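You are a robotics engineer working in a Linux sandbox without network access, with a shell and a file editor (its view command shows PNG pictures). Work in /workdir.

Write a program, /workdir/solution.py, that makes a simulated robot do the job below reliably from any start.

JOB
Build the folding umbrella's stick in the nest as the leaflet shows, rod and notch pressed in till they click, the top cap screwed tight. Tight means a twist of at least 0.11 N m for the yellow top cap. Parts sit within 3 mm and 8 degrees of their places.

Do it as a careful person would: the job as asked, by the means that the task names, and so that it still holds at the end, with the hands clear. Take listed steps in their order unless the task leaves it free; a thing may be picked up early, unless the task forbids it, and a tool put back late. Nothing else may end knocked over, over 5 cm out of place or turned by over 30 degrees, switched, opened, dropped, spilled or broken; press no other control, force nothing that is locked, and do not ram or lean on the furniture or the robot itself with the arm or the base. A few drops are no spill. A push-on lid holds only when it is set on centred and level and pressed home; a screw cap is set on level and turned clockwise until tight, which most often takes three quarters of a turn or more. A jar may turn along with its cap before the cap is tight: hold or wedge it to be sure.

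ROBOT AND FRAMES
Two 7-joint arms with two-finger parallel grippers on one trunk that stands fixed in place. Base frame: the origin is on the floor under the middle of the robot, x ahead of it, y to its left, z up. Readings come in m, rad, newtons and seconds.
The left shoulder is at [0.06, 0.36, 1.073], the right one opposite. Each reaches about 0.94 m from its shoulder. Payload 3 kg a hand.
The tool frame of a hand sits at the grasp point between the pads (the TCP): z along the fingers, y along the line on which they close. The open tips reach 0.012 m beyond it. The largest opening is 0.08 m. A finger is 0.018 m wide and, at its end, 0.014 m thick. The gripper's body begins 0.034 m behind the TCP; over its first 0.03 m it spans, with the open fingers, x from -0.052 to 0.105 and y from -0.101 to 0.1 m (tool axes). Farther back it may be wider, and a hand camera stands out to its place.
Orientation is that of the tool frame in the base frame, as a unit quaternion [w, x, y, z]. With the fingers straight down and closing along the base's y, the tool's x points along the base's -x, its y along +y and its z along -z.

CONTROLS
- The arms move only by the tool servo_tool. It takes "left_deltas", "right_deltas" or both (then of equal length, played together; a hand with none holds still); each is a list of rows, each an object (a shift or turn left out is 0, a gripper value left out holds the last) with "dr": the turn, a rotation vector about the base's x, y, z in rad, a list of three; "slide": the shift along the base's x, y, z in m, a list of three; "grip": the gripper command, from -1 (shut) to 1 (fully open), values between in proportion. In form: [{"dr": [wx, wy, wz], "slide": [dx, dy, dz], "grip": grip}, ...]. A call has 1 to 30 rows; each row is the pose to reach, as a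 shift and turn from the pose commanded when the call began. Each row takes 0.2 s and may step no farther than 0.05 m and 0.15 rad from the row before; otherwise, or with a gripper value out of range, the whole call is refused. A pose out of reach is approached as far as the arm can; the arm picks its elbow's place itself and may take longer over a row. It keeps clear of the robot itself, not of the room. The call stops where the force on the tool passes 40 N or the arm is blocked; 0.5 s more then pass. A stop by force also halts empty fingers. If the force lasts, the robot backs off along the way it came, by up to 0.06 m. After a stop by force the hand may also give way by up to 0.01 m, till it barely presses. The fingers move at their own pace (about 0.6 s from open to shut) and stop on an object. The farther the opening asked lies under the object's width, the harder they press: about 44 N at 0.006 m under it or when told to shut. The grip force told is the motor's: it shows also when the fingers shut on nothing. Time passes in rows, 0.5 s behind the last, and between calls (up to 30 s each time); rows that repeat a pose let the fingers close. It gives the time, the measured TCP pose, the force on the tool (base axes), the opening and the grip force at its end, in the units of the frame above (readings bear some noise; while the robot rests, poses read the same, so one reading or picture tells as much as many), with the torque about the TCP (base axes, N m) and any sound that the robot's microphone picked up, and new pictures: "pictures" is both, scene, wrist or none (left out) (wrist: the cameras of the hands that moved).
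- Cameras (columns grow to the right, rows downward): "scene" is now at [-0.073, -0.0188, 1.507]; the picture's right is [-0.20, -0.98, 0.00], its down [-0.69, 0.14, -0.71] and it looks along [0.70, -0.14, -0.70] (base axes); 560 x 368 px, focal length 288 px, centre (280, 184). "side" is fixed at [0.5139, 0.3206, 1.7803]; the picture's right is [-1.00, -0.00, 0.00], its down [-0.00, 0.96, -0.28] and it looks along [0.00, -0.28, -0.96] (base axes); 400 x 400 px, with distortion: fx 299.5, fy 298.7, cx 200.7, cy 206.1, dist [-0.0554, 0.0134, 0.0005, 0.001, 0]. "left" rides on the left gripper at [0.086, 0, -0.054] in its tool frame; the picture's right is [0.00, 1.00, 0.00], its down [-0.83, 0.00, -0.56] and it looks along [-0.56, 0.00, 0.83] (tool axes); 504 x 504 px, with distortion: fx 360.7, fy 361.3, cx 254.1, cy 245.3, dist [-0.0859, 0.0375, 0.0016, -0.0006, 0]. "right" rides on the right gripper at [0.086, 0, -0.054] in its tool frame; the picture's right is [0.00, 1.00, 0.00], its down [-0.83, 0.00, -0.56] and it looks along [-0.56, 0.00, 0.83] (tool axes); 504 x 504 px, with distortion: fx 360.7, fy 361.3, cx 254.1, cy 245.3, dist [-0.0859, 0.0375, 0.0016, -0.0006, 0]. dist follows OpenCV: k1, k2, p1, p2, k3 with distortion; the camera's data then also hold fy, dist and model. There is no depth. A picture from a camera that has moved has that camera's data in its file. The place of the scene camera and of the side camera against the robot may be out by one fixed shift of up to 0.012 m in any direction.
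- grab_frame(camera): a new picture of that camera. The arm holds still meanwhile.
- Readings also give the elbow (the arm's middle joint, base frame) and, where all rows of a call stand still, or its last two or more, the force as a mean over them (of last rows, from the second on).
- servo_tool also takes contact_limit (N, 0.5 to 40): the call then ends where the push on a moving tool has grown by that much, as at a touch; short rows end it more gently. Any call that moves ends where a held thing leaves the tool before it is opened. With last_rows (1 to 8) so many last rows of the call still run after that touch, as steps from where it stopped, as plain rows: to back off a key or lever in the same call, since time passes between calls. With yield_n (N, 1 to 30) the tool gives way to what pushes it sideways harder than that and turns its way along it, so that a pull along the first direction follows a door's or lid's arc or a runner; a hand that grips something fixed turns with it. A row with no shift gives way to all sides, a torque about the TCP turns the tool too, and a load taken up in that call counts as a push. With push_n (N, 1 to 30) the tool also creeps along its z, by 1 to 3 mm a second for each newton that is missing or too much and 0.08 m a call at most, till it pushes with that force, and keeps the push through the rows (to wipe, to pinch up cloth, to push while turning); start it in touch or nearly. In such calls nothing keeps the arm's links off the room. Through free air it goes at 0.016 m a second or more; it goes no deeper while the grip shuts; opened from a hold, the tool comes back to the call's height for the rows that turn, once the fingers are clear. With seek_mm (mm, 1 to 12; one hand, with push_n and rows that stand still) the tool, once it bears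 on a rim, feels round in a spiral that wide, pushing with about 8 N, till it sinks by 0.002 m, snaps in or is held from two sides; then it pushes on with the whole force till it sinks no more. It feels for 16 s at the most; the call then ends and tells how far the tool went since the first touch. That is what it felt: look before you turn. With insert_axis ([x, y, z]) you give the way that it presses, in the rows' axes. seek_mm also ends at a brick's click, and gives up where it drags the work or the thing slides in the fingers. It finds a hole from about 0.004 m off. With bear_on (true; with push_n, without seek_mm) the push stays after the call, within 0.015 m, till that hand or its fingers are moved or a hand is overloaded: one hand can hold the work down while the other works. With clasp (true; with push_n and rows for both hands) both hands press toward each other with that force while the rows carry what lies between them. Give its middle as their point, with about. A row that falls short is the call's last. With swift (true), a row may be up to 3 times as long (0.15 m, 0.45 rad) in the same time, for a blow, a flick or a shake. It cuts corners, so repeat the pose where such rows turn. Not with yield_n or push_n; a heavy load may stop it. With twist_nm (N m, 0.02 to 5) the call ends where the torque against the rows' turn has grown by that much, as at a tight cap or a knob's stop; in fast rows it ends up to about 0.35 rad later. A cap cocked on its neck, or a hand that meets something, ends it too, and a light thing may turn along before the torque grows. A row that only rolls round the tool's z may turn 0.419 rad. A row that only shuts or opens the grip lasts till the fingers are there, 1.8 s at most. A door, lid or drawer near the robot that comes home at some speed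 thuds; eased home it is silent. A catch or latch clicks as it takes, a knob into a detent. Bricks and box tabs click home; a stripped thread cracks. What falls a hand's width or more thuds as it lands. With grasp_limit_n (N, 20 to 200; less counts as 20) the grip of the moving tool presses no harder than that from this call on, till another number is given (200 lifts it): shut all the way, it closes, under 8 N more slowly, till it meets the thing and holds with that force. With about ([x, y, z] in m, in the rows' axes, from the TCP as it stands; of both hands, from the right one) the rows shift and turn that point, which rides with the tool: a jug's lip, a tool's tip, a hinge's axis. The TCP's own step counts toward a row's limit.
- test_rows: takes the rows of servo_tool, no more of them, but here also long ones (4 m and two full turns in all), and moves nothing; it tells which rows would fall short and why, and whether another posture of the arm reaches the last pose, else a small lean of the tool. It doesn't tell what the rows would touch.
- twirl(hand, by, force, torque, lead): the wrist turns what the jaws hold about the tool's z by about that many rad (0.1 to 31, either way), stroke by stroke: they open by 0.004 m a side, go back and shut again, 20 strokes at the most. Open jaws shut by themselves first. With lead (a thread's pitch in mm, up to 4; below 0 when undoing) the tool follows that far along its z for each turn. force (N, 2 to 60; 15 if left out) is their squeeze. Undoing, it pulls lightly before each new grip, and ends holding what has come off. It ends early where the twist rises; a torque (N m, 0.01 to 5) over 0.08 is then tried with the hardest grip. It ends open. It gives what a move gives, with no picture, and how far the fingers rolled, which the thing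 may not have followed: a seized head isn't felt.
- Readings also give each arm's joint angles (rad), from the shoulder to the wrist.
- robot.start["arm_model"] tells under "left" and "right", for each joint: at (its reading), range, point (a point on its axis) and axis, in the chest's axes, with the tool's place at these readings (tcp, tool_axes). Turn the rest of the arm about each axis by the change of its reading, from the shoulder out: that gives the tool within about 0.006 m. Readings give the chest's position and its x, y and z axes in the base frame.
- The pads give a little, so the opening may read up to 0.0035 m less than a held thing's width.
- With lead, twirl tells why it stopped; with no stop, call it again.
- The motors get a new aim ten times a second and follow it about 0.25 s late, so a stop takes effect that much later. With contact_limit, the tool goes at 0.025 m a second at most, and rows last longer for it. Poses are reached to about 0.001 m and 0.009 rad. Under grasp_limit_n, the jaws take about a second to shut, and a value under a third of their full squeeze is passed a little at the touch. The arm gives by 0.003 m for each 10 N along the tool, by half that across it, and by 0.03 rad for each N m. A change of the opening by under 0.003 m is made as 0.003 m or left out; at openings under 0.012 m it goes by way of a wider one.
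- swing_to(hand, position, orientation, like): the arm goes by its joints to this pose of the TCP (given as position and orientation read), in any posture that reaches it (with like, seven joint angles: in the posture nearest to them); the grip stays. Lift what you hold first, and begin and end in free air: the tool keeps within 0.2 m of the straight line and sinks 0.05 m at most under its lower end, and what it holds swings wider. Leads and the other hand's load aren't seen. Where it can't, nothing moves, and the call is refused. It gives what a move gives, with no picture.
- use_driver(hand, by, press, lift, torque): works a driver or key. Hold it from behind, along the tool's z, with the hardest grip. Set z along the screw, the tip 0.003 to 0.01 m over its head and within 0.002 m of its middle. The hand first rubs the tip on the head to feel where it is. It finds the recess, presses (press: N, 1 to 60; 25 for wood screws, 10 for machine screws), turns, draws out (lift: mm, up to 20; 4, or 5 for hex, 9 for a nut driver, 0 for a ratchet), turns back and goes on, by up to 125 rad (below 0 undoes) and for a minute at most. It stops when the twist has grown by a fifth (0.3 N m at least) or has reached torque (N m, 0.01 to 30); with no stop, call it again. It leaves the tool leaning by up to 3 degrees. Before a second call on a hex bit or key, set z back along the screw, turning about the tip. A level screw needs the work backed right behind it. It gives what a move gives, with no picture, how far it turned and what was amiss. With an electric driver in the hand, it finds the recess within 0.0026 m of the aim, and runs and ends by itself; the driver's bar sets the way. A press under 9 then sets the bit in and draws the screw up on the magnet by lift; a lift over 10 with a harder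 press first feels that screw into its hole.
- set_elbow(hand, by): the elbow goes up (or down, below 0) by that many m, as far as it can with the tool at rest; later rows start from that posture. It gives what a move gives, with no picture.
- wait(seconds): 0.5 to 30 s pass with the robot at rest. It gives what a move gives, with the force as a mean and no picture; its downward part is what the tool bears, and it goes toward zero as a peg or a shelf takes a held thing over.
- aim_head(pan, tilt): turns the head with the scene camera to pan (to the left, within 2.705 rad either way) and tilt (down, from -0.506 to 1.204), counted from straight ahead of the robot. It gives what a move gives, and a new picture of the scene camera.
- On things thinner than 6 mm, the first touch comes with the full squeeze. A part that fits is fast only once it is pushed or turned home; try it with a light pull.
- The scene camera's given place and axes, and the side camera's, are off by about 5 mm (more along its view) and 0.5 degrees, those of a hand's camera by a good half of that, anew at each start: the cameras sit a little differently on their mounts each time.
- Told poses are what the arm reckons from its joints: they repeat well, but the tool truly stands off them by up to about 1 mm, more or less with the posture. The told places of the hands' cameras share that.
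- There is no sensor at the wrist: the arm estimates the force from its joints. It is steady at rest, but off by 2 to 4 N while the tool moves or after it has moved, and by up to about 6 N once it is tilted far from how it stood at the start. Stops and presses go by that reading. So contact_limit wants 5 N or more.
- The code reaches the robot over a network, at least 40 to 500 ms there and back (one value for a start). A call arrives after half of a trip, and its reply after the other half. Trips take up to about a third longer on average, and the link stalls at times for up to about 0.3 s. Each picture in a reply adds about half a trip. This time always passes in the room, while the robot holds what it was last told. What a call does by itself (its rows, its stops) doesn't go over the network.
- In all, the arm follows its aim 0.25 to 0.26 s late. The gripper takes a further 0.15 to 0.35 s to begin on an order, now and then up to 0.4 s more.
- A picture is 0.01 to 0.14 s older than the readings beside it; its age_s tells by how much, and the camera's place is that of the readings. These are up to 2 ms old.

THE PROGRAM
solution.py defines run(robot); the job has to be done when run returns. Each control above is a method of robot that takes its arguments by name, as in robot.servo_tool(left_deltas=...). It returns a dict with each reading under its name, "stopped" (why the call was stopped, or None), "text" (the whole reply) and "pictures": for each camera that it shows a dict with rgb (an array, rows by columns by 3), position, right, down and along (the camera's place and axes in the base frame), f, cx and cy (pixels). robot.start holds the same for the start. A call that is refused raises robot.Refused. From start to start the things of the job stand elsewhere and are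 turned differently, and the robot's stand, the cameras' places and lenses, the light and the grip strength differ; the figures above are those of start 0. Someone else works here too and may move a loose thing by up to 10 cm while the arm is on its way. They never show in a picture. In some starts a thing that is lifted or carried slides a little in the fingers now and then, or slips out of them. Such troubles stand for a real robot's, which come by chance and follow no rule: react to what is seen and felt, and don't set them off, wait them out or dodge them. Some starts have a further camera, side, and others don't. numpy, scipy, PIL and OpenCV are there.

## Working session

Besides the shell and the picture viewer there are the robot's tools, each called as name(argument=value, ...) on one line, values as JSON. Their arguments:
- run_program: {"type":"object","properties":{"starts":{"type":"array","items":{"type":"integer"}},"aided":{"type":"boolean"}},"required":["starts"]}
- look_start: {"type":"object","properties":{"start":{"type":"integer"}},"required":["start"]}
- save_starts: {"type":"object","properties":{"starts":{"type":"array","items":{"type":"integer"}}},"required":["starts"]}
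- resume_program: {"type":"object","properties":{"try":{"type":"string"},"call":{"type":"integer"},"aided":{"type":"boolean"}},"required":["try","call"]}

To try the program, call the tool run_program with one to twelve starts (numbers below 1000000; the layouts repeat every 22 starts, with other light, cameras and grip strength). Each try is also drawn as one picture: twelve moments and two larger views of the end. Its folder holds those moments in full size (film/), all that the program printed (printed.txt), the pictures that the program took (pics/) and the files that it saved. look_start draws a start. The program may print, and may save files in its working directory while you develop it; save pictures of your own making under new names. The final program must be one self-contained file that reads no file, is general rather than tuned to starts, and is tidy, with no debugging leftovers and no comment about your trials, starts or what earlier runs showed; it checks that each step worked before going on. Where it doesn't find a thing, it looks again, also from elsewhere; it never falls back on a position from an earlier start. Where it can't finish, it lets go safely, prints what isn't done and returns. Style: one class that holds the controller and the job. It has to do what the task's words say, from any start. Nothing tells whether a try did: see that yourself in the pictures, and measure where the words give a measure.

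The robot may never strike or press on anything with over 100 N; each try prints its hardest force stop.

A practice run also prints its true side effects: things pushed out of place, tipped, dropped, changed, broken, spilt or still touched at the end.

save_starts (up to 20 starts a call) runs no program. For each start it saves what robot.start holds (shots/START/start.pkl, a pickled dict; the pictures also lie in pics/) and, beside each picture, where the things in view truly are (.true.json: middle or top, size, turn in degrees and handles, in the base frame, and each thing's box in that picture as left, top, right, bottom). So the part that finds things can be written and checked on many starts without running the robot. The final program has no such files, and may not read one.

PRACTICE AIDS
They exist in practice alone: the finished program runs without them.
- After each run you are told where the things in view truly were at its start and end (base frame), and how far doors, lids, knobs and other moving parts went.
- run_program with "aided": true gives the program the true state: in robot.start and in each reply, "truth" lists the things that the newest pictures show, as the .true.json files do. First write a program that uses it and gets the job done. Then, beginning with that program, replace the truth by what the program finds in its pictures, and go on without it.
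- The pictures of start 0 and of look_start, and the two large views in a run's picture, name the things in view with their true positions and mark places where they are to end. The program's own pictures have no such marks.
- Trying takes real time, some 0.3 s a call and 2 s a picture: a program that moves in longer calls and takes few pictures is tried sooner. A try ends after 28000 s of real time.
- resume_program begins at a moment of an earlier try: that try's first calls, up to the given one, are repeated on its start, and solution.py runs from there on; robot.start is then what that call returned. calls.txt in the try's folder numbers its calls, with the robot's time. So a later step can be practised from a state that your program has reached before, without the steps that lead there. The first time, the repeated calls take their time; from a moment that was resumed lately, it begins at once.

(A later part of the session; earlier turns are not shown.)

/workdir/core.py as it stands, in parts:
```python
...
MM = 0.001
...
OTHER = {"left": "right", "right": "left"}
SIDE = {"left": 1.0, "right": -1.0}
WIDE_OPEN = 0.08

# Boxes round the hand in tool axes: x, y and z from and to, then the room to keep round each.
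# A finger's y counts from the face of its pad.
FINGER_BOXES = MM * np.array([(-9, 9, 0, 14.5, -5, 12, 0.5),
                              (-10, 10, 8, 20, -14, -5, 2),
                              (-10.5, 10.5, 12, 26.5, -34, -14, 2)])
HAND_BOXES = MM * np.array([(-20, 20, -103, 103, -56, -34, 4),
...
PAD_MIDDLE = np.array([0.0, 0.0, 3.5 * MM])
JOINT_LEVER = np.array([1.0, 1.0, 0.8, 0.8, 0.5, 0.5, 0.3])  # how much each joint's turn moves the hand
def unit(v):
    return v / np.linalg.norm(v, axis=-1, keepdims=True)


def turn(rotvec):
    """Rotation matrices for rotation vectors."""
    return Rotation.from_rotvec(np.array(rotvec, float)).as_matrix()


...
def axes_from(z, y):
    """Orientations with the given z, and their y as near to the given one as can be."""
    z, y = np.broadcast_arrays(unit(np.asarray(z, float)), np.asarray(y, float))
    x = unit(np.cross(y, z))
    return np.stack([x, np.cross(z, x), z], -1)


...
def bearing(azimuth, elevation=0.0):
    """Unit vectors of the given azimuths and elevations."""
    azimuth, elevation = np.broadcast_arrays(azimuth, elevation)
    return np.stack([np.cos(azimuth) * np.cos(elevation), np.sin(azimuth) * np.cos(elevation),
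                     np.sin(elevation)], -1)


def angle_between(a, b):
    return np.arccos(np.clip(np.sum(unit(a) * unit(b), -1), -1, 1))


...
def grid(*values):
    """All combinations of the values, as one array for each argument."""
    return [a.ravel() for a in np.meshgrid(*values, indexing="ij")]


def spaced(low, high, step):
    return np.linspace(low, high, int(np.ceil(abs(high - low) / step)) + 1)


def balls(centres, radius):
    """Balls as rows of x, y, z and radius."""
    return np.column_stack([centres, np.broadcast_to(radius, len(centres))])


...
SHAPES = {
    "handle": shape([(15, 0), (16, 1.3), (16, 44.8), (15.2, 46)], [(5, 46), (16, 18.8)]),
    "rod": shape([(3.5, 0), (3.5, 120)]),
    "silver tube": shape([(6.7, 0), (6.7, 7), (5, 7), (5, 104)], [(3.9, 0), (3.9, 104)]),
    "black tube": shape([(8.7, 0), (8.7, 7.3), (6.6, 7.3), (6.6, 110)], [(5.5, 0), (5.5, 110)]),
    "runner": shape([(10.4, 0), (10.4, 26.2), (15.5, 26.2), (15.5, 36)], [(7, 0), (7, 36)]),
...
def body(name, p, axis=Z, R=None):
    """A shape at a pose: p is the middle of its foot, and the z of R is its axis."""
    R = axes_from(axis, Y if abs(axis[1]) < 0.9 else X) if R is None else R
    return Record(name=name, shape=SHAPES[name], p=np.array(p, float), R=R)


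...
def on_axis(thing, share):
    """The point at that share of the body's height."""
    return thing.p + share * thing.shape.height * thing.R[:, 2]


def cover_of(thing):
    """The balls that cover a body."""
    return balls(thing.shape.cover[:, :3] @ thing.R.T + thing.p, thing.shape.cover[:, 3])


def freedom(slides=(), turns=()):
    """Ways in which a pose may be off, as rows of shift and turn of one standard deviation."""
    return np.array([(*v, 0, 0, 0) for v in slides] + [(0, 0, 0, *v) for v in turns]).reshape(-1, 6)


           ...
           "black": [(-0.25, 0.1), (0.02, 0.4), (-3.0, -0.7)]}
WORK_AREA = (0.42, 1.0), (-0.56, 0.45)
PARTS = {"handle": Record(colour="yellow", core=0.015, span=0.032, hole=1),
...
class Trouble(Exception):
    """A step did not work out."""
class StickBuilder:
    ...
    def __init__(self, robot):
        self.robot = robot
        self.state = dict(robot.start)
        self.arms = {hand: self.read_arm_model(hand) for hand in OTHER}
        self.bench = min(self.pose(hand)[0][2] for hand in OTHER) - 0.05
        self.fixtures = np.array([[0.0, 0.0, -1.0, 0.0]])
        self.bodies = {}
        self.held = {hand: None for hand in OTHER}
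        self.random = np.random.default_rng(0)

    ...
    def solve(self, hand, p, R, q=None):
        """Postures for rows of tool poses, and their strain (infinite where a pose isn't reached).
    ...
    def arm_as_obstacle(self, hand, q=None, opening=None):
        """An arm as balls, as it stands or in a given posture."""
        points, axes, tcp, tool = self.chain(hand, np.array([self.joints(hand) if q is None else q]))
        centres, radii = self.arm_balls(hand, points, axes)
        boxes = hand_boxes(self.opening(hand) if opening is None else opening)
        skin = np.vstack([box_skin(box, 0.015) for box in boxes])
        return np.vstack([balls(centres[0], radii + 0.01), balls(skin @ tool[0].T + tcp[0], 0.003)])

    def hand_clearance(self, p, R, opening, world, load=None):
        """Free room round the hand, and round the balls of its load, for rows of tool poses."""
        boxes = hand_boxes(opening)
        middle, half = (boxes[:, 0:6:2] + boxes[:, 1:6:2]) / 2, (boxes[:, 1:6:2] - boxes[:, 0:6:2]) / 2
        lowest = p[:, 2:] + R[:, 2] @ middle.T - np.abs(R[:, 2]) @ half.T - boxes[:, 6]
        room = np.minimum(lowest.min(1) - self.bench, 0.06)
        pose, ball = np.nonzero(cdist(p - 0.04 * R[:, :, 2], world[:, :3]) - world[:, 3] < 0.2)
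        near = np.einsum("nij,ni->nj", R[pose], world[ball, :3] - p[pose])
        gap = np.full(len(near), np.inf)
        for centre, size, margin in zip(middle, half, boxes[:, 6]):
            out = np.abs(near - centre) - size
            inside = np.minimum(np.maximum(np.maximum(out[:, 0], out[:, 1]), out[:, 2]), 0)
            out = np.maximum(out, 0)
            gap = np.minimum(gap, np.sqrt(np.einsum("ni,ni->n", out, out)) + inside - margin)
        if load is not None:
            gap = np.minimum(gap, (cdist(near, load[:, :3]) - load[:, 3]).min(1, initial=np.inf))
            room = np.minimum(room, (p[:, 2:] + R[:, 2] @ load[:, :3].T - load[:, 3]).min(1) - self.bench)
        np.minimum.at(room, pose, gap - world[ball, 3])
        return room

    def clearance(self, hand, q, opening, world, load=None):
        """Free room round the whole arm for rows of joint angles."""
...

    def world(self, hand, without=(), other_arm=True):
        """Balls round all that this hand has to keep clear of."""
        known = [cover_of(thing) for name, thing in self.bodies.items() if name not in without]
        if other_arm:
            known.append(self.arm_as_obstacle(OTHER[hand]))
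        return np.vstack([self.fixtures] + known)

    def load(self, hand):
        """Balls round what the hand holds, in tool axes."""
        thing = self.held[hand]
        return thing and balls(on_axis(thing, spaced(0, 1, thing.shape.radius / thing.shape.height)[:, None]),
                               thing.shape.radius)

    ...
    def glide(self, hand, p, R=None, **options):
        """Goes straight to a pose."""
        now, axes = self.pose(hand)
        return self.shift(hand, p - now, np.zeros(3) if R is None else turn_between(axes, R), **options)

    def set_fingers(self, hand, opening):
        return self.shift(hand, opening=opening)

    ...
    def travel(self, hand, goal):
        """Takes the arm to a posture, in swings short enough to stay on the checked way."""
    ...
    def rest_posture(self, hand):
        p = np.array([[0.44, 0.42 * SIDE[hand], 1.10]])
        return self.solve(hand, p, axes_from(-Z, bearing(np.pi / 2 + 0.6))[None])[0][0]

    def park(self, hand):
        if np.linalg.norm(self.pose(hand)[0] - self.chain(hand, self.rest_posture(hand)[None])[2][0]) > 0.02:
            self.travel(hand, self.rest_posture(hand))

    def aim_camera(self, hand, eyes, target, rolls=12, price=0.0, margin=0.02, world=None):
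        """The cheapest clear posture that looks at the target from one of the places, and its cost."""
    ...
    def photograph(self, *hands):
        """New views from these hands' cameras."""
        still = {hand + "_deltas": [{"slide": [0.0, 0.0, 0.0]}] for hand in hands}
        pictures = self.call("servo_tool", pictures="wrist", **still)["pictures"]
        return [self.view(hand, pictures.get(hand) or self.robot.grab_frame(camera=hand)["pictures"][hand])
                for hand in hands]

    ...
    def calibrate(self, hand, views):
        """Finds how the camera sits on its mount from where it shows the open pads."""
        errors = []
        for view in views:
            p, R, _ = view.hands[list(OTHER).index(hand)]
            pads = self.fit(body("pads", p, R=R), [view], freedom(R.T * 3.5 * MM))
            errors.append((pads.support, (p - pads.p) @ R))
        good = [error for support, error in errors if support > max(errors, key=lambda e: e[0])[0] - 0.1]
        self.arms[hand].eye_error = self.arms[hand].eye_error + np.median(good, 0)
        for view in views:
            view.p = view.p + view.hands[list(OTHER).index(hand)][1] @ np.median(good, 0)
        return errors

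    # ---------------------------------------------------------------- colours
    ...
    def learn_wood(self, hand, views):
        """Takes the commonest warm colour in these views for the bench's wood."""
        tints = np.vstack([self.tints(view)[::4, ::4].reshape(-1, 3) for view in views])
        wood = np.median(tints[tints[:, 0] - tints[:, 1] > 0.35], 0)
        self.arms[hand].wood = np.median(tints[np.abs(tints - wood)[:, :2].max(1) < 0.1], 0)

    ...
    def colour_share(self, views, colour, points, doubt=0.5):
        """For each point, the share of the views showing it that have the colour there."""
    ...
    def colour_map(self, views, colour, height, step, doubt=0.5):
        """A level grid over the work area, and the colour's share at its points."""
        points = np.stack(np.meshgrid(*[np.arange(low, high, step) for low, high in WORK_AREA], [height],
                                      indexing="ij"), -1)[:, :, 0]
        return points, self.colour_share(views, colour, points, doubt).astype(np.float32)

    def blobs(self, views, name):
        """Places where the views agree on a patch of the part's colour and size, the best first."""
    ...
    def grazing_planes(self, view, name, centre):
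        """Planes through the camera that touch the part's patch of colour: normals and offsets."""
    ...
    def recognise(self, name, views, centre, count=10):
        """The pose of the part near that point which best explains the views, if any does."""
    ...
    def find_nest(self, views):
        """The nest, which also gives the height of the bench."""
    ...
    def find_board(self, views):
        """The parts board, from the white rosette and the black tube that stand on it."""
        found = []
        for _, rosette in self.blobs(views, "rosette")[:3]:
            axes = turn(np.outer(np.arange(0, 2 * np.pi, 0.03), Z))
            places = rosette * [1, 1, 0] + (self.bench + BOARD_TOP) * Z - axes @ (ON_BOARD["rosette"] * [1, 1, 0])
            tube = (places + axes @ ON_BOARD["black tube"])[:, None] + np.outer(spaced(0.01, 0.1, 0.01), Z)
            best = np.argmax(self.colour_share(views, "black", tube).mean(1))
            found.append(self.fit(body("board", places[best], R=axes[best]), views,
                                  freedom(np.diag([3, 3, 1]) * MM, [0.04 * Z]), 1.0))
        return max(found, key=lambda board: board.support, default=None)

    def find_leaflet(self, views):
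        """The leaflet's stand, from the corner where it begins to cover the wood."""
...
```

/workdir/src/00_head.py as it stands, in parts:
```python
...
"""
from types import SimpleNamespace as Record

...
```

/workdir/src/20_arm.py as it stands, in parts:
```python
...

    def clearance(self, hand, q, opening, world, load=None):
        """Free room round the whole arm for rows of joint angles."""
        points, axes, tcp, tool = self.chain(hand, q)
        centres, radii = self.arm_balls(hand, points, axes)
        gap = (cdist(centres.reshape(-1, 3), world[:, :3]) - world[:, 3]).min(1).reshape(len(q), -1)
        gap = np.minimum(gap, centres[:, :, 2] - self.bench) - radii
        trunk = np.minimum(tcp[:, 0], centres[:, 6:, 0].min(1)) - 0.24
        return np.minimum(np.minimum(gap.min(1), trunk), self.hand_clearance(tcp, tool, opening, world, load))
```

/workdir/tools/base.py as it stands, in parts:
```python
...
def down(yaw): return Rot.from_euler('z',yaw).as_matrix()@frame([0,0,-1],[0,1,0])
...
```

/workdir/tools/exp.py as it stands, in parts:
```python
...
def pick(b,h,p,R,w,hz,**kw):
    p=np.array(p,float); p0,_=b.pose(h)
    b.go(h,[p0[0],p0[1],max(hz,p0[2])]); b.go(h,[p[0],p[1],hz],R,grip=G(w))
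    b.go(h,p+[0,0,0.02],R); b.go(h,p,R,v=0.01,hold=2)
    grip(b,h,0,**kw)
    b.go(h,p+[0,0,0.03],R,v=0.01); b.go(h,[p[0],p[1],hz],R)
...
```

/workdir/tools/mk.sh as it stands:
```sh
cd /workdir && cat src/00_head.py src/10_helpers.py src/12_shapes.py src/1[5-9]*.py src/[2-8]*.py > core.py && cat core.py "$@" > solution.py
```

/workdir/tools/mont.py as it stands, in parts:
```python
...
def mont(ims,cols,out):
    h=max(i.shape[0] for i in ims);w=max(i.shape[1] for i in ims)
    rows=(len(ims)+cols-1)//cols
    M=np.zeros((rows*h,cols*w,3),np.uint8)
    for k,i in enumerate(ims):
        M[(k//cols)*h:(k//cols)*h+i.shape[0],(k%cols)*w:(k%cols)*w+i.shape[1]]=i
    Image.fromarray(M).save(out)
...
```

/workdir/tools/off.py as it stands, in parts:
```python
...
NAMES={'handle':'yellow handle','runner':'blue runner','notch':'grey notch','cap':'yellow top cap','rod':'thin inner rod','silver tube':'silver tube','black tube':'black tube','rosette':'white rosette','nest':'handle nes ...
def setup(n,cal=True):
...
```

```bash
cd /workdir && python - <<'E'
s=open('/workdir/src/12_shapes.py').read()
s=s[:s.index("WORK_AREA =")]+'''WORK_AREA = (0.42, 1.08), (-0.56, 0.45)
BOARD_TOP, NEST_TOP = 12 * MM, 18 * MM
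ON_BOARD = {"rod": MM * np.array([40, 90, 0]), "silver tube": MM * np.array([40, 30, 0]),
            "black tube": MM * np.array([40, -30, 0]), "rosette": MM * np.array([-38, -30, 10])}


def part(onto, seat, width, grips, colour=None, core=0, span=0, hole=0, clicks=False, let_go=None):
    """A part, all in mm.

    It goes onto another one, with its foot at seat over the nest's plate, and is let go there or at
    let_go. It is held where it has that width, at one of the heights in grips. Seen from any side, its
    colour covers the radius core and ends within span. A blind hole is in its top (1) or foot (-1).
    """
    return Record(onto=onto, seat=seat * MM, let_go=(let_go or seat) * MM, width=width * MM, clicks=clicks,
                  grips=np.array(grips) * MM, colour=colour, core=core * MM, span=span * MM, hole=hole)


PARTS = {
    "handle": part("nest", 0, 32, (35, 39, 30, 43), "yellow", 15, 32, hole=1),
    "rod": part("handle", 24, 7, (109, 114), clicks=True),
    "silver tube": part("rod", 46, 10, (93, 98)),
    "black tube": part("silver tube", 53, 13.2, (99, 104)),
    "runner": part("black tube", 60, 31, (31, 34), "blue", 11, 27, let_go=100),
    "notch": part("black tube", 153, 31, (14, 17, 11), "grey", 10, 22, clicks=True),
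    "rosette": part("notch", 171, 37.2, (2, 5, 8), "white", 14, 21),
    "cap": part("notch", 179, 24.8, (9.5, 12, 7, 14), "yellow", 9, 16, hole=-1),
}
'''
open('/workdir/src/12_shapes.py','w').write(s)

s=open('/workdir/src/20_arm.py').read()
s=s.replace('''        pose, ball = np.nonzero(cdist(p - 0.04 * R[:, :, 2], world[:, :3]) - world[:, 3] < 0.2)
''','''        rows = np.flatnonzero(room > -0.005)
        pose, ball = np.nonzero(cdist((p - 0.04 * R[:, :, 2])[rows], world[:, :3]) - world[:, 3] < 0.18)
        pose = rows[pose]
''')
open('/workdir/src/20_arm.py','w').write(s)

s=open('/workdir/src/40_see.py').read()
s=s.replace("        return errors\n","")
open('/workdir/src/40_see.py','w').write(s)

s=open('/workdir/src/30_move.py').read()
s=s.replace('''    def world(self, hand, without=(), other_arm=True):
        """Balls round all that this hand has to keep clear of."""
        known = [cover_of(thing) for name, thing in self.bodies.items() if name not in without]
        if other_arm:
            known.append(self.arm_as_obstacle(OTHER[hand]))
        return np.vstack([self.fixtures] + known)
''','''    def world(self, hand=None, without=None):
        """Balls round what stands on the bench and, for a hand, round the other arm."""
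        known = [cover_of(thing) for name, thing in self.bodies.items() if name != without]
        return np.vstack([self.clutter, *known] + ([self.arm_as_obstacle(OTHER[hand])] if hand else []))
''')
open('/workdir/src/30_move.py','w').write(s)
s=open('/workdir/src/15_class.py').read()
s=s.replace("self.bench = min(self.pose(hand)[0][2] for hand in OTHER) - 0.05","self.bench = SAFE_HEIGHT").replace("self.fixtures","self.clutter")
s=s.replace("        self.bodies = {}\n","        self.bare_wood = np.zeros((0, 3))\n        self.bodies = {}\n        self.done = []\n")
open('/workdir/src/15_class.py','w').write(s)
s=open('/workdir/src/00_head.py').read()
s=s.replace("WIDE_OPEN = 0.08\n","""WIDE_OPEN = 0.08
SAFE_HEIGHT = 0.99  # the hands stay above this till the bench has been seen
SPARE_OPENING = 0.010  # the fingers pass a part with this much more than its width
APPROACH = 0.05  # a hand takes its last look from this far over a part
HOVER = 0.014  # a part is lined up this far over the one that it goes onto
OVERVIEW = {"left": [(0.58, 0.02), (0.66, 0.24)], "right": [(0.72, -0.08), (0.56, -0.18), (0.68, -0.32)]}
""")
open('/workdir/src/00_head.py','w').write(s)
s=open('/workdir/src/50_find.py').read()
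s=s.replace("freedom(np.diag([3, 3, 1]) * MM, [0.04 * Z])","freedom(3 * MM * np.eye(3), [0.04 * Z])")
open('/workdir/src/50_find.py','w').write(s)
E
cat > src/60_look.py <<'E'

    # ---------------------------------------------------------------- looking round

    def overview(self, stray=0.0):
        """Views of the work area from above, with the cameras up to stray from their usual places."""
        views = []
        for hand, places in OVERVIEW.items():
            self.park(OTHER[hand])
            self.set_fingers(hand, WIDE_OPEN)
            for x, y in places:
                eye = np.array([x, y, 1.14]) + self.random.uniform(-stray, stray, 3) * [1, 1, 0]
                q, cost = self.aim_camera(hand, eye + np.outer([0, 0.04], Z - X), np.array([0.7, 0.85 * eye[1], 0.72]),
                                          price=np.array([0.0, 2.0]))
                if np.isfinite(cost):
                    self.travel(hand, q)
                    views += self.photograph(hand)
        return views

    def learn_bench(self):
        """Finds the nest, the board, the leaflet, the parts and whatever else stands on the bench."""
        for hand in OTHER:
            self.glide(hand, self.pose(hand)[0] * [1, 1, 0] + (SAFE_HEIGHT + 0.1) * Z, step=0.04)
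        for stray in (0.0, 0.05, 0.08):
            self.bench = SAFE_HEIGHT
            views = self.overview(stray)
            for hand in OTHER:
                own = [view for view in views if view.hand == hand]
                self.calibrate(hand, own)
                self.learn_wood(hand, own)
            self.bench = 0.7
            nest = self.find_nest(views)
            self.bench = nest.p[2] - NEST_TOP
            board = self.find_board(views)
            if nest.support > 0.45 and board and board.support > 0.45:
                break
        else:
            self.bench = SAFE_HEIGHT
            raise Trouble("the nest and the board of parts were not found")
        self.bench = board.p[2] - BOARD_TOP
        nest.p[2] = self.bench + NEST_TOP
        self.bodies = {"nest": nest, "board": board, "leaflet": self.find_leaflet(views)}
        for name, place in ON_BOARD.items():
            self.bodies[name] = body(name, board.p + board.R @ place)
        for name in PARTS:
            found = name not in ON_BOARD and self.candidates(views, name)
            if found:
                self.bodies[name] = found[0]
        self.map_clutter(views)

    def candidates(self, views, name):
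        """Rough poses of what may be the part, the likeliest first."""
        others = [thing for key, thing in self.bodies.items() if key != name and key in PARTS]
        found = []
        for score, place in self.blobs(views, name)[:5]:
            if all(np.linalg.norm(place - on_axis(thing, 0.5)) > 0.02 for thing in others) and len(found) < 3:
                thing = self.recognise(name, views, place, 6)
                if thing:
                    found.append((score + thing.support, self.settled(thing, 8 * MM)))
        return [thing for _, thing in sorted(found, key=lambda entry: -entry[0])]

    def settled(self, thing, reach):
        """The body put down on the bench or the board, where it seems that near to resting on it."""
        board, cover = self.bodies["board"], cover_of(thing)[:, :3]
        on_board = np.all(np.abs((cover - board.p) @ board.R)[:, :2] < [0.07, 0.12], 1)
        gap = np.min(cover[:, 2] - self.bench - BOARD_TOP * on_board)
        thing.p = thing.p - gap * (abs(gap) < reach) * Z
        return thing

    def map_clutter(self, views):
        """Notes where the bench is bare, and where other things may stand behind the nest."""
        step = 0.008
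        ground, wood = self.colour_map(views, "wood", self.bench, step, 0.1)
        inside = cv2.distanceTransform(np.pad(wood > 0.45, 1).astype(np.uint8), cv2.DIST_L2, 5)[1:-1, 1:-1]
        self.bare_wood = ground[inside * step > 0.04]
        ground = ground[(ground[..., 0] > self.bodies["nest"].p[0] + 0.08) & (wood < 0.3)]
        columns = ground[:, None] + np.outer(np.arange(0.002, 0.13, step), Z)
        solid = np.cumprod(self.colour_share(views, "wood", columns, 0.1) < 0.15, 1).sum(1)
        tops = columns[np.arange(len(columns)), solid - 1][solid > 0]
        for name in self.bodies.keys() & PARTS.keys():
            tops = tops[np.linalg.norm((tops - on_axis(self.bodies[name], 0.5))[:, :2], axis=1) > PARTS[name].span]
        self.clutter = np.vstack([self.clutter[:1], balls(tops, step / 2)])

    def sight_price(self, eyes, target, world):
        """From 0 to 1: how nearly the line from each eye to the target is blocked."""
        way = unit(eyes - target)
        offsets = world[:, :3] - target
        along = np.clip(way @ offsets.T, 0.03, np.linalg.norm(eyes - target, axis=1)[:, None])
        squared = np.sum(offsets ** 2, 1) - 2 * along * (way @ offsets.T) + along ** 2
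        return np.clip(1 - (np.sqrt(np.maximum(squared, 0)) - world[:, 3]).min(1) / 0.012, 0, 1)

    def close_up(self, name, centre, earlier):
        """A view of a part from near by, from another side than the earlier ones."""
        azimuth, elevation, distance = grid(np.arange(12) * np.pi / 6, np.radians([40, 52, 64]), [0.18, 0.25])
        ways = bearing(azimuth, elevation)
        eyes = centre + ways * distance[:, None]
        price = 10 * distance + np.abs(elevation - 0.8) + 3 * self.sight_price(eyes, centre, self.world(without=name))
        for view in earlier:
            price += 4 * np.maximum(0, 1 - angle_between(ways, view.p - centre) / 1.2)
        for hand in sorted(OTHER, key=lambda hand: -SIDE[hand] * centre[1]):
            self.park(OTHER[hand])
            q, cost = self.aim_camera(hand, eyes, centre, price=price)
            if np.isfinite(cost):
                self.travel(hand, q)
                return self.photograph(hand)[0]
        raise Trouble(f"no camera gets near the {name}")

    def inspect(self, name, guess):
        """The exact pose of a part that is thought to lie so, or None where it isn't there."""
        views, centre = [], on_axis(guess, 0.5)
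        while len(views) < 4:
            views.append(self.close_up(name, centre, views))
            if not len(self.grazing_planes(views[-1], name, centre)):
                return None
            thing = self.recognise(name, views, centre)
            if thing and thing.support > 0.33:
                plain = thing.R[2, 2] > 0.98 and thing.lead > 0.1
                if plain or len(views) == 4 or (len(views) == 3 and thing.lead > 0.06):
                    return self.settled(thing, 2.5 * MM)
        return None

    def locate(self, name):
        """Measures where a part lies: first where it was last seen, then all over the bench."""
        if name in ON_BOARD and name in self.bodies:
            return
        guesses = [self.bodies[name]] if name in self.bodies else []
        for stray in (0.0, 0.06, 0.09, None):
            for guess in guesses:
                self.bodies[name] = guess
                thing = self.inspect(name, guess)
                if thing:
                    self.bodies[name] = thing
                    return
            self.bodies.pop(name, None)
            guesses = [] if stray is None else self.candidates(self.overview(stray), name)
        raise Trouble(f"the {name} was not found")
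E
cat > src/70_grasp.py <<'E'

    # ---------------------------------------------------------------- choosing a grasp

    @staticmethod
    def grips(name, lean):
        """Poses of the part in the hand with its axis leaning so from the tool's, cheapest first."""
        axis = np.array([np.sin(lean), 0, -np.cos(lean)])
        outward = np.cross(Y, axis) * -np.sign(np.round(axis[0], 3))
        options = [(0.15 * rank + 80 * out, body(name, PAD_MIDDLE + out * outward - height * axis, R=axes_from(axis, Y)))
                   for rank, height in enumerate(PARTS[name].grips)
                   for out in ((0, 2.5 * MM, 5 * MM) if outward.any() else (0,))]
        return sorted((option for option in options if cover_of(option[1])[:, 2].min() > -0.03),
                      key=lambda option: option[0])

    def hand_poses(self, held, feet, axes, rise, world):
        """Tool poses that put the held part at those poses, and the price of their narrowness.

        Poses are left out where the hand would touch something there or on its way up by rise.
        """
        R = axes @ held.R.T
        p = feet - R @ held.p
        opening = PARTS[held.name].width + SPARE_OPENING
        keep, price = R[:, 2, 2] < 0.3, np.zeros(len(R))
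        for height in (0.0, *spaced(0.007, rise, 0.02)):
            if keep.any():
                room = self.hand_clearance(p[keep] + height * Z, R[keep], opening, world)
                price[keep] = np.maximum(price[keep], (1 - room / 0.008) * 1.5 * (height > 0))
                keep[keep] = room > 0
        return Record(p=p[keep], R=R[keep], price=price[keep], rise=rise, opening=opening)

    def stance(self, hand, poses, world):
        """The arm's cheapest way to take one of the tool poses from above."""
        if not len(poses.p):
            return Record(cost=np.inf)
        low, strain = self.solve(hand, poses.p, poses.R)
        high, high_strain = self.solve(hand, poses.p + poses.rise * Z, poses.R, low)
        cost = np.maximum(strain, high_strain) + poses.price
        cost += 0.1 * np.linalg.norm((high - self.rest_posture(hand)) * JOINT_LEVER, axis=1)
        for k in np.argsort(cost)[:np.isfinite(cost).sum()]:
            if self.clearance(hand, np.array([low[k], high[k]]), poses.opening, world).min() > 0:
                return Record(cost=cost[k], p=poses.p[k], R=poses.R[k], low=low[k], high=high[k])
        return Record(cost=np.inf)

    def plan(self, name, goals, steepest):
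        """The cheapest way for one hand to take the part and bring it to one of the goals, or None.

        A goal has a price, rows of poses (feet, axes) and the rise from which the hand comes down.
        """
        thing, world, best = self.bodies[name], self.world(without=name), None
        level = np.cross(Z, thing.R[:, 2]) + 1e-6 * Y
        rolls = axes_from(thing.R[:, 2], level) @ turn(np.outer(np.arange(24) * np.pi / 12, Z))
        leans = np.arange(-180, 180, 15)
        for lean in np.radians(sorted(leans[np.abs(leans) <= steepest], key=abs)):
            lean_price = (0.3 * bool(lean) + abs(lean)) * (steepest < 180)
            for price, held in self.grips(name, lean):
                price += lean_price
                if best and price + goals[0].price > best.cost - 0.4:
                    break
                picks = self.hand_poses(held, thing.p, rolls, APPROACH, world)
                picks = {hand: self.stance(hand, picks, world) for hand in OTHER}
                for goal in goals:
                    spent = {hand: price + goal.price + pick.cost for hand, pick in picks.items()}
                    hands = [hand for hand in OTHER if spent[hand] < (best.cost - 0.2 if best else np.inf)]
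                    puts = hands and self.hand_poses(held, goal.feet, goal.axes, goal.rise, world)
                    for hand in hands:
                        put = self.stance(hand, puts, world)
                        if spent[hand] + put.cost < (best.cost if best else np.inf):
                            best = Record(cost=spent[hand] + put.cost, hand=hand, held=held, pick=picks[hand], put=put)
        return best

    def mouth(self, name):
        """The middle of the top of the part that this one goes onto."""
        return on_axis(self.bodies[PARTS[name].onto], 1)

    def stick_goal(self, name):
        foot = self.mouth(name) * [1, 1, 0] + (self.bodies["nest"].p[2] + PARTS[name].let_go) * Z
        return Record(price=0.0, feet=foot, axes=turn(np.outer(np.arange(24) * np.pi / 12, Z)),
                      rise=self.mouth(name)[2] + HOVER - foot[2])

    def bench_goals(self, name):
        """Poses on bare wood within reach of both hands, upright or, at a price, on the side."""
        world = self.world(without=name)
        room = (cdist(self.bare_wood, world[:, :3]) - world[:, 3]).min(1)
        reach = cdist(self.bare_wood[:, :2], [arm.point[0][:2] for arm in self.arms.values()]).max(1)
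        cost = 30 * np.maximum(0.06 - room, 0) + 15 * np.maximum(reach - 0.74, 0)
        spots = []
        for k in np.argsort(cost):
            if room[k] > 0.03 and len(spots) < 3 and all(np.linalg.norm(self.bare_wood[k] - spot) > 0.05
                                                         for _, spot in spots):
                spots.append((cost[k], self.bare_wood[k]))
        goals = []
        for tilt, price in ((0, 0), (15, 1), (30, 4), (75, 6), (90, 6), (105, 7), (120, 9)):
            axes = np.vstack([turn(np.outer(np.arange(12) * np.pi / 6, Z)) @ turn(np.radians(side) * Y)
                              for side in {tilt, -tilt}])
            height = MM - (axes[:, 2] @ SHAPES[name].cover[:, :3].T).min(1)
            feet = np.outer(height, Z) - SHAPES[name].height / 2 * axes[:, :, 2] * [1, 1, 0]
            goals += [Record(price=price + extra, feet=feet + spot, axes=axes, rise=APPROACH) for extra, spot in spots]
        return sorted(goals, key=lambda goal: goal.price)
E
sh tools/mk.sh && cat > /tmp/a.py <<'E'
import sys; sys.path.insert(0,'/workdir/tools')
from off import *
import core
ims=[]
for n in map(int,sys.argv[1:]):
    d,b,V=setup(n,False); S=[v for v in V if v.tag=='survey']
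    b.overview=lambda stray: S; b.glide=lambda *a,**k: None
    t0=time.time(); b.learn_bench(); print(n,'bench',b.bench,len(b.clutter),len(b.bare_wood),f'{time.time()-t0:.1f}s')
    im=np.zeros((340,520,3),np.uint8); px=lambda p:(int((.45-p[1])*500),int((1.09-p[0])*500))
    for p in b.bare_wood: cv2.circle(im,px(p),1,(0,120,0),-1)
    for p in b.clutter[1:]: cv2.circle(im,px(p),2,(int(80+(p[2]-.72)*1300),0,int(255-(p[2]-.72)*1900)),-1)
    for k,t in b.bodies.items():
        for p in cover_of(t): cv2.circle(im,px(p),0,(255,255,0) if k in PARTS else (200,200,200),-1)
    ims.append(im)
    for name in PARTS:
        if name not in ON_BOARD:
            C=[v for v in V if v.tag==NAMES[name]]; t=C[-1].truth.get(NAMES[name])
            p=t and b.recognise(name,C,np.array(t['centre']))
            if p and p.support>.33: b.bodies[name]=b.settled(p,2.5*MM)
        t0=time.time(); pl=b.plan(name,[b.stick_goal(name)],105); kind='direct'
        if not pl: pl=b.plan(name,b.bench_goals(name),180); kind='STAGE'
        tilt=np.degrees(np.arccos(b.bodies[name].R[2,2]))
        if pl: print(f"   {name:12s} tilt {tilt:4.0f} {kind} {pl.hand} cost {pl.cost:.2f} ({pl.pick.cost:.2f},{pl.put.cost:.2f}) lean {np.degrees(np.arctan2(pl.held.R[0,2],-pl.held.R[2,2])):.0f} foot {pl.held.p*1000} put tilt {np.degrees(np.arccos(np.clip((pl.put.R@pl.held.R)[2,2],-1,1))):.0f} {pl.put.p} {time.time()-t0:.1f}s")
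        else: print('   ',name,'NONE',f'{time.time()-t0:.1f}s')
        nest=b.bodies['nest']; b.bodies[name]=body(name,nest.p+PARTS[name].seat*Z)
mont(ims,3,'v/a.png')
E
python /tmp/a.py 1 3 6 9 15 19
```

```text
1 bench 0.7207749682694305 1961 1371 23.5s
   handle       tilt    0 direct left cost 2.37 (0.88,0.27) lean -30 foot [13.17  0.   36.31] put tilt 0 [0.77 0.22 0.78] 40.1s
   rod          tilt    0 direct left cost 0.35 (0.19,0.16) lean 0 foot [  0.    0.  112.5] put tilt 0 [0.77 0.23 0.88] 0.5s
   silver tube  tilt    0 direct left cost 1.07 (0.55,0.52) lean 0 foot [ 0.   0.  96.5] put tilt 0 [0.77 0.23 0.88] 2.4s
   black tube   tilt    0 direct left cost 1.06 (0.20,0.15) lean -15 foot [ 26.92   0.   103.96] put tilt 0 [0.77 0.23 0.9 ] 2.3s
   runner       tilt   78 direct right cost 8.08 (1.25,4.56) lean 90 foot [-31.    0.    8.5] put tilt 0 [0.76 0.23 0.87] 9.1s
   notch        tilt    1 direct left cost 0.30 (0.15,0.15) lean 0 foot [ 0.   0.  17.5] put tilt 0 [0.77 0.23 0.91] 0.6s
   rosette      tilt    0 direct left cost 0.41 (0.20,0.21) lean 0 foot [0.  0.  5.5] put tilt 0 [0.77 0.23 0.92] 0.8s
   cap          tilt    2 STAGE right cost 2.27 (0.68,0.22) lean 30 foot [-4.83  0.   16.87] put tilt 0 [0.63 0.17 0.74] 27.1s
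3 bench 0.7199395495368712 2776 1326 21.9s
   handle       tilt    0 direct right cost 0.32 (0.14,0.18) lean 0 foot [ 0.   0.  38.5] put tilt 0 [0.67 0.03 0.78] 0.9s
   rod          tilt    0 direct right cost 0.30 (0.14,0.17) lean 0 foot [  0.    0.  112.5] put tilt 0 [0.67 0.03 0.87] 0.6s
   silver tube  tilt    0 direct right cost 0.65 (0.13,0.52) lean 0 foot [ 0.   0.  96.5] put tilt 0 [0.67 0.03 0.88] 1.4s
   black tube   tilt    0 direct right cost 0.43 (0.12,0.16) lean 0 foot [  0.    0.  107.5] put tilt 0 [0.67 0.03 0.9 ] 1.4s
   runner       tilt    0 direct right cost 2.11 (0.18,0.18) lean 60 foot [-24.35   0.    23.33] put tilt 0 [0.67 0.02 0.87] 27.8s
   notch        tilt    7 direct right cost 0.32 (0.15,0.17) lean 0 foot [ 0.   0.  17.5] put tilt 0 [0.67 0.03 0.91] 1.0s
   rosette      tilt    0 direct right cost 0.34 (0.12,0.23) lean 0 foot [0.  0.  5.5] put tilt 0 [0.67 0.03 0.91] 0.7s
   cap          tilt   41 direct right cost 2.04 (0.52,0.15) lean -30 foot [ 1.67  0.   16.39] put tilt 0 [0.66 0.03 0.93] 3.6s
6 bench 0.7199136281353372 2137 1350 20.1s
   handle       tilt    0 direct right cost 0.31 (0.10,0.21) lean 0 foot [ 0.   0.  38.5] put tilt 0 [0.72 0.03 0.78] 1.0s
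   rod          tilt    0 direct right cost 0.35 (0.16,0.19) lean 0 foot [  0.    0.  112.5] put tilt 0 [0.72 0.03 0.87] 0.7s
   silver tube  tilt    0 direct right cost 0.69 (0.15,0.54) lean 0 foot [ 0.   0.  96.5] put tilt 0 [0.72 0.03 0.88] 1.7s
   black tube   tilt    0 direct right cost 0.49 (0.14,0.20) lean 0 foot [  0.    0.  107.5] put tilt 0 [0.72 0.03 0.9 ] 1.4s
   runner       tilt    0 direct right cost 2.15 (0.21,0.20) lean 60 foot [-24.35   0.    23.33] put tilt 0 [0.72 0.02 0.87] 49.8s
   notch        tilt  177 STAGE left cost 7.48 (0.24,0.23) lean -135 foot [ 9.9  0.  -6.4] put tilt 105 [0.59 0.01 0.74] 20.1s
   rosette      tilt    0 direct right cost 0.37 (0.13,0.24) lean 0 foot [0.  0.  5.5] put tilt 0 [0.72 0.03 0.91] 1.0s
   cap          tilt    1 direct right cost 0.74 (0.40,0.19) lean 0 foot [ 0.   0.  15.5] put tilt 0 [0.72 0.03 0.93] 0.8s
9 bench 0.7201540734158459 3154 1331 25.9s
   handle       tilt   61 direct left cost 1.66 (0.18,0.20) lean 45 foot [-22.98   0.    30.02] put tilt 0 [0.67 0.18 0.78] 7.1s
   rod          tilt    0 direct left cost 0.31 (0.16,0.15) lean 0 foot [  0.    0.  112.5] put tilt 0 [0.67 0.18 0.87] 0.8s
   silver tube  tilt    0 direct left cost 0.69 (0.18,0.51) lean 0 foot [ 0.   0.  96.5] put tilt 0 [0.67 0.18 0.88] 1.8s
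   black tube   tilt    0 direct left cost 0.49 (0.21,0.14) lean 0 foot [  0.    0.  107.5] put tilt 0 [0.67 0.18 0.9 ] 1.6s
   runner       tilt    0 direct left cost 2.17 (0.25,0.17) lean 60 foot [-24.35   0.    23.33] put tilt 0 [0.66 0.17 0.87] 34.4s
   notch        tilt    0 direct right cost 0.90 (0.14,0.20) lean -15 foot [ 3.62  0.   17.02] put tilt 0 [0.67 0.18 0.91] 2.0s
   rosette      tilt    0 direct left cost 0.37 (0.18,0.19) lean 0 foot [0.  0.  5.5] put tilt 0 [0.67 0.18 0.91] 0.8s
   cap          tilt    1 direct left cost 0.42 (0.30,0.12) lean 0 foot [ 0.  0. 13.] put tilt 0 [0.67 0.18 0.93] 0.6s
15 bench 0.7203041533113689 2820 1272 16.3s
   handle       tilt    0 direct right cost 0.29 (0.11,0.18) lean 0 foot [ 0.   0.  38.5] put tilt 0 [0.67 0.03 0.78] 0.6s
   rod          tilt    0 direct right cost 0.31 (0.15,0.17) lean 0 foot [  0.    0.  112.5] put tilt 0 [0.67 0.03 0.87] 0.6s
   silver tube  tilt    0 direct right cost 0.65 (0.14,0.51) lean 0 foot [ 0.   0.  96.5] put tilt 0 [0.67 0.03 0.88] 0.9s
   black tube   tilt    0 direct right cost 0.44 (0.13,0.16) lean 0 foot [  0.    0.  107.5] put tilt 0 [0.67 0.03 0.9 ] 0.9s
   runner       tilt    0 direct right cost 2.29 (0.21,0.18) lean 60 foot [-26.94   0.    24.83] put tilt 0 [0.67 0.02 0.87] 17.0s
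   notch        tilt    5 direct right cost 1.89 (1.57,0.17) lean 0 foot [ 0.   0.  20.5] put tilt 0 [0.67 0.03 0.91] 3.5s
   rosette      tilt    0 direct right cost 0.34 (0.12,0.21) lean 0 foot [0.  0.  5.5] put tilt 0 [0.67 0.03 0.91] 0.5s
    cap NONE 0.6s
19 bench 0.7201792995716972 2783 1318 14.9s
   handle       tilt   90 direct right cost 2.84 (0.16,1.60) lean -45 foot [24.75  0.   28.25] put tilt 0 [0.67 0.03 0.78] 19.1s
   rod          tilt    0 direct right cost 0.31 (0.14,0.17) lean 0 foot [  0.    0.  112.5] put tilt 0 [0.67 0.03 0.87] 0.5s
   silver tube  tilt    0 direct right cost 0.65 (0.13,0.52) lean 0 foot [ 0.   0.  96.5] put tilt 0 [0.67 0.03 0.88] 1.2s
   black tube   tilt    0 direct right cost 0.44 (0.12,0.16) lean 0 foot [  0.    0.  107.5] put tilt 0 [0.67 0.03 0.9 ] 1.3s
   runner       tilt   79 direct right cost 1.97 (0.17,0.20) lean -75 foot [29.94  0.   11.52] put tilt 0 [0.67 0.03 0.87] 0.5s
   notch        tilt    6 direct right cost 3.50 (2.24,0.15) lean -15 foot [-0.43  0.   21.21] put tilt 0 [0.66 0.03 0.91] 6.1s
   rosette      tilt    0 direct right cost 0.35 (0.12,0.23) lean 0 foot [0.  0.  5.5] put tilt 0 [0.67 0.03 0.91] 0.8s
   cap          tilt    1 direct right cost 0.74 (0.12,0.17) lean 0 foot [ 0.   0.  17.5] put tilt 0 [0.67 0.03 0.93] 0.6s
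```

View /workdir/v/a.png

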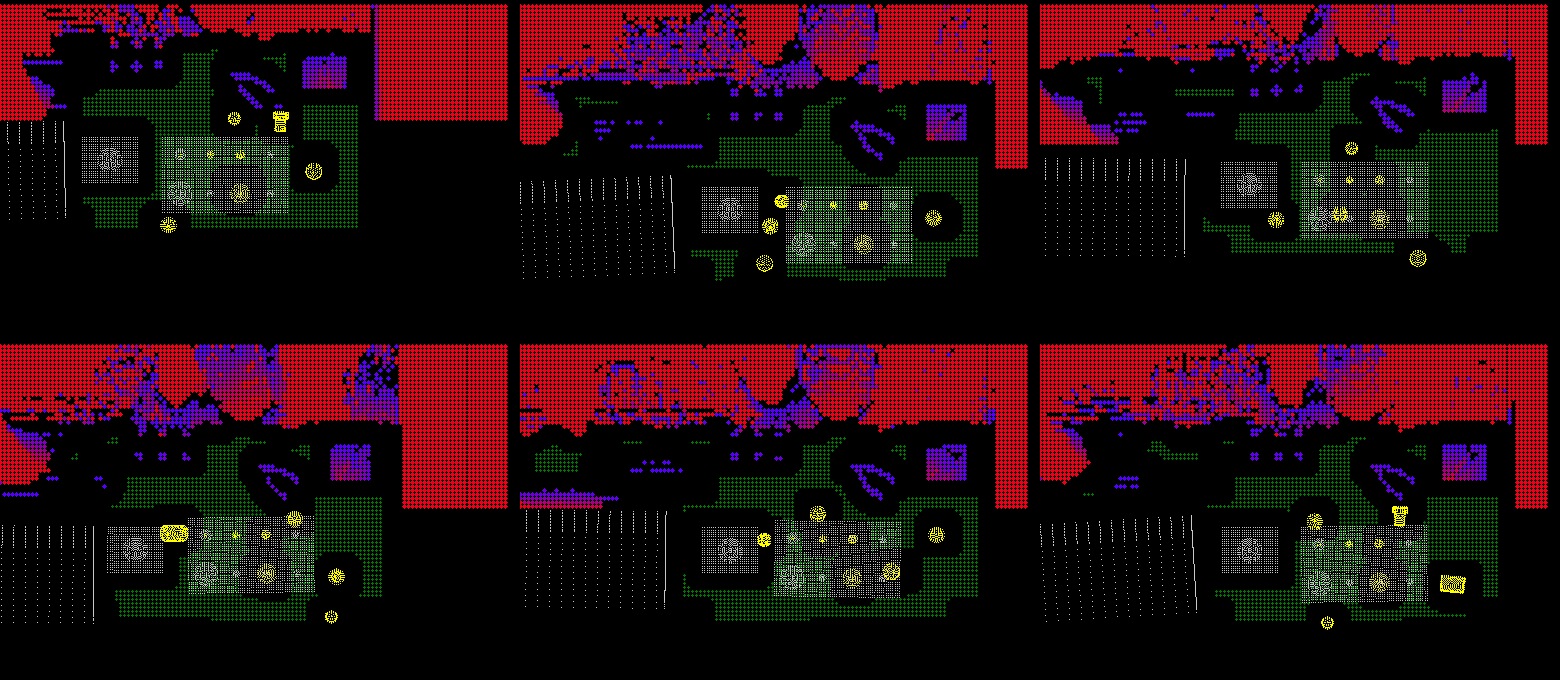

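```bash
cd /workdir && python - <<'E'
s=open('/workdir/src/20_arm.py').read()
old=s[s.index("        rows = np.flatnonzero(room > -0.005)"):s.index("    def clearance(")]
s=s.replace(old,'''        rows = np.flatnonzero(room > -0.005)
        pose, ball = np.nonzero(cdist((p - 0.04 * R[:, :, 2])[rows], world[:, :3]) - world[:, 3] < 0.18)
        pose, radius = rows[pose], world[ball, 3]
        near = np.einsum("nij,ni->nj", R[pose], world[ball, :3] - p[pose])
        if load is not None:
            room = np.minimum(room, (p[:, 2:] + R[:, 2] @ load[:, :3].T - load[:, 3]).min(1) - self.bench)
            np.minimum.at(room, pose, (cdist(near, load[:, :3]) - load[:, 3]).min(1, initial=np.inf) - radius)
        across, along = np.abs(near[:, 0]) - radius, near[:, 2] - radius
        close = (along < -0.004) | ((along < 0.04) & (across < 0.04))
        near, pose, radius = near[close], pose[close], radius[close]
        gap = np.full(len(near), np.inf)
        for centre, size, margin in zip(middle, half, boxes[:, 6]) if len(near) else ():
            out = np.abs(near - centre) - size
            inside = np.minimum(np.maximum(np.maximum(out[:, 0], out[:, 1]), out[:, 2]), 0)
            out = np.maximum(out, 0)
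            gap = np.minimum(gap, np.sqrt(np.einsum("ni,ni->n", out, out)) + inside - margin)
        np.minimum.at(room, pose, gap - radius)
        return room

''')
open('/workdir/src/20_arm.py','w').write(s)
s=open('/workdir/src/60_look.py').read()
old=s[s.index("        found = []\n        for score, place in self.blobs"):s.index("    def settled(")]
s=s.replace(old,'''        blobs = [(score, place) for score, place in self.blobs(views, name)
                 if all(np.linalg.norm(place - on_axis(thing, 0.5)) > 0.02 for thing in others)]
        found = [(score, self.recognise(name, views, place, 5)) for score, place in blobs[:3]
                 if score > blobs[0][0] - 0.15]
        found = sorted((entry for entry in found if entry[1]), key=lambda entry: -entry[0] - entry[1].support)
        return [self.settled(thing, 8 * MM) for _, thing in found]

''')
open('/workdir/src/60_look.py','w').write(s)
s=open('/workdir/src/70_grasp.py').read()
old=s[s.index("        thing, world, best = self.bodies"):s.index("    def mouth(")]
s=s.replace(old,'''        thing, world = self.bodies[name], self.world(without=name)
        level = np.cross(Z, thing.R[:, 2]) + 1e-6 * Y
        rolls = axes_from(thing.R[:, 2], level) @ turn(np.outer(np.arange(24) * np.pi / 12, Z))
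        leans = sorted(np.radians(np.arange(-steepest, steepest + 1, 15)), key=abs)
        grips, best = {lean: self.grips(name, lean) for lean in leans}, Record(cost=np.inf)
        for goal, lean in itertools.product(goals, leans):
            price, choice = goal.price + goal.lean_price * (0.3 * bool(lean) + abs(lean)), Record(cost=np.inf)
            for grip in grips[lean]:
                if grip.price >= min(choice.cost, best.cost - price - 0.5):
                    break
                grip.picks = grip.picks or self.hand_poses(grip.held, thing.p, rolls, APPROACH, world)
                if len(grip.picks.p):
                    puts = self.hand_poses(grip.held, goal.feet, goal.axes, goal.rise, world)
                    cost = grip.price + grip.picks.price.min() + puts.price.min(initial=np.inf)
                    choice = Record(cost=cost, grip=grip, puts=puts) if cost < choice.cost else choice
            for hand in OTHER if price + choice.cost < best.cost - 0.5 else ():
                grip = choice.grip
                pick = grip.stances[hand] = grip.stances.get(hand) or self.stance(hand, grip.picks, world)
                if price + grip.price + pick.cost < best.cost:
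                    put = self.stance(hand, choice.puts, world)
                    cost = price + grip.price + pick.cost + put.cost
                    best = Record(cost=cost, hand=hand, held=grip.held, pick=pick, put=put) if cost < best.cost else best
        return best

''')
old=s[s.index("        options = [(0.15 * rank"):s.index("    def hand_poses")]
s=s.replace(old,'''        grips = [Record(held=body(name, PAD_MIDDLE + out * outward - height * axis, R=axes_from(axis, Y)),
                        price=0.15 * rank + 80 * out, picks=None, stances={})
                 for rank, height in enumerate(PARTS[name].grips)
                 for out in ((0, 2.5 * MM, 5 * MM) if outward.any() else (0,))]
        return sorted((grip for grip in grips if cover_of(grip.held)[:, 2].min() > -0.03), key=lambda grip: grip.price)

''')
s=s.replace("to one of the goals, or None.","to one of the goals.")
s=s.replace("Record(price=0.0, feet=foot,","Record(price=0.0, lean_price=1.0, feet=foot,")
s=s.replace("Record(price=price + extra, feet=feet + spot, axes=axes, rise=APPROACH) for extra, spot in spots]","Record(price=price + extra, lean_price=0.3, feet=feet + spot, axes=axes, rise=APPROACH)\n                      for extra, spot in spots]")
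s=s.replace("np.arange(-steepest, steepest + 1, 15)","np.arange(-steepest, steepest + 1, 15)")
open('/workdir/src/70_grasp.py','w').write(s)
s=open('/workdir/src/00_head.py').read()
s=s.replace("from types import","import itertools\nfrom types import")
open('/workdir/src/00_head.py','w').write(s)
s=open('/workdir/src/12_shapes.py').read()
s=s.replace("(9.5, 12, 7, 14)","(9.5, 12, 7, 14, 4)")
open('/workdir/src/12_shapes.py','w').write(s)
s=open('/tmp/a.py').read()
s=s.replace("if not pl: pl=","if pl.cost>5: pl=").replace("if pl: print","if pl.cost<99: print")
open('/workdir/tools/plans.py','w').write(s)
E
sh tools/mk.sh && cat > /tmp/b.py <<'E'
import sys; sys.path.insert(0,'/workdir/tools')
from off import *
d,b,V=setup(6,False); S=[v for v in V if v.tag=='survey']
b.overview=lambda stray: S; b.glide=lambda *a,**k: None
import cProfile,pstats
cProfile.run('b.learn_bench()','/tmp/p'); pstats.Stats('/tmp/p').sort_stats('cumtime').print_stats(22)
for name in list(PARTS)[:4]: b.bodies[name]=body(name,b.bodies['nest'].p+PARTS[name].seat*Z)
g=b.stick_goal('runner'); w=b.world(without='runner'); gr=b.grips('runner',0.)[0]
print(g.feet,g.rise,gr.held.p)
R=g.axes@gr.held.R.T; p=g.feet-R@gr.held.p
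for h in (0,.007,.02): print(b.hand_clearance(p+h*Z,R,.041,w)*1000)
E
python /tmp/b.py | grep -v '^$' | cut -c1-170
```

```text
Sun Dec 27 08:24:16 2026    /tmp/p
         928521 function calls (928419 primitive calls) in 12.817 seconds
   Ordered by: cumulative time
   List reduced from 290 to 22 due to restriction <22>
   ncalls  tottime  percall  cumtime  percall filename:lineno(function)
        1    0.000    0.000   12.817   12.817 {built-in method builtins.exec}
        1    0.000    0.000   12.817   12.817 <string>:1(<module>)
        1    0.000    0.000   12.817   12.817 /workdir/core.py:905(learn_bench)
        4    0.001    0.000    9.091    2.273 /workdir/core.py:936(candidates)
       50    0.698    0.014    8.669    0.173 /workdir/core.py:636(fit)
        5    0.001    0.000    7.301    1.460 /workdir/core.py:831(recognise)
       35    0.002    0.000    6.837    0.195 /workdir/core.py:839(refined)
      150    0.084    0.001    5.712    0.038 /workdir/core.py:670(edge_terms)
      564    0.191    0.000    4.126    0.007 /workdir/core.py:604(outline)
      680    1.897    0.003    3.533    0.005 /workdir/core.py:581(visible)
       34    0.216    0.006    2.735    0.080 /workdir/core.py:744(colour_share)
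       30    0.002    0.000    2.641    0.088 /workdir/core.py:754(colour_map)
        5    0.013    0.003    2.176    0.435 /workdir/core.py:760(blobs)
    63467    2.088    0.000    2.088    0.000 {method 'reduce' of 'numpy.ufunc' objects}
        1    0.001    0.001    2.064    2.064 /workdir/core.py:851(find_nest)
     3242    1.719    0.001    1.954    0.001 /workdir/core.py:553(project)
       50    1.198    0.024    1.524    0.030 /workdir/core.py:686(likely_steps)
1242/1140    0.002    0.000    1.262    0.001 {built-in method builtins.max}
        7    0.000    0.000    1.259    0.180 /workdir/core.py:862(<genexpr>)
      564    0.463    0.001    1.116    0.002 /workdir/core.py:622(edges_near)
        1    0.001    0.001    1.014    1.014 /workdir/core.py:865(find_board)
    15869    0.026    0.000    0.698    0.000 {method 'max' of 'numpy.ndarray' objects}
[0.72 0.03 0.84] 0.07700000000000007 [0.   0.   0.03]
[1.5 1.5 1.5 1.5 1.5 1.5 1.5 1.5 1.5 1.5 1.5 1.5 1.5 1.5 1.5 1.5 1.5 1.5 1.5 1.5 1.5 1.5 1.5 1.5]
[8.5  8.47 8.5  8.5  8.5  8.5  8.5  8.5  8.5  8.5  8.5  8.5  8.5  8.47 8.5  8.5  8.5  8.5  8.5  8.5  8.5  8.5  8.5  8.5 ]
[12.6   8.47 13.54 13.48 13.44 13.62 13.4  13.62 13.44 13.48 13.25  8.51 12.6   8.47 13.54 13.48 13.44 10.13 10.6  10.27 13.44 13.48 13.25  8.51]
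```

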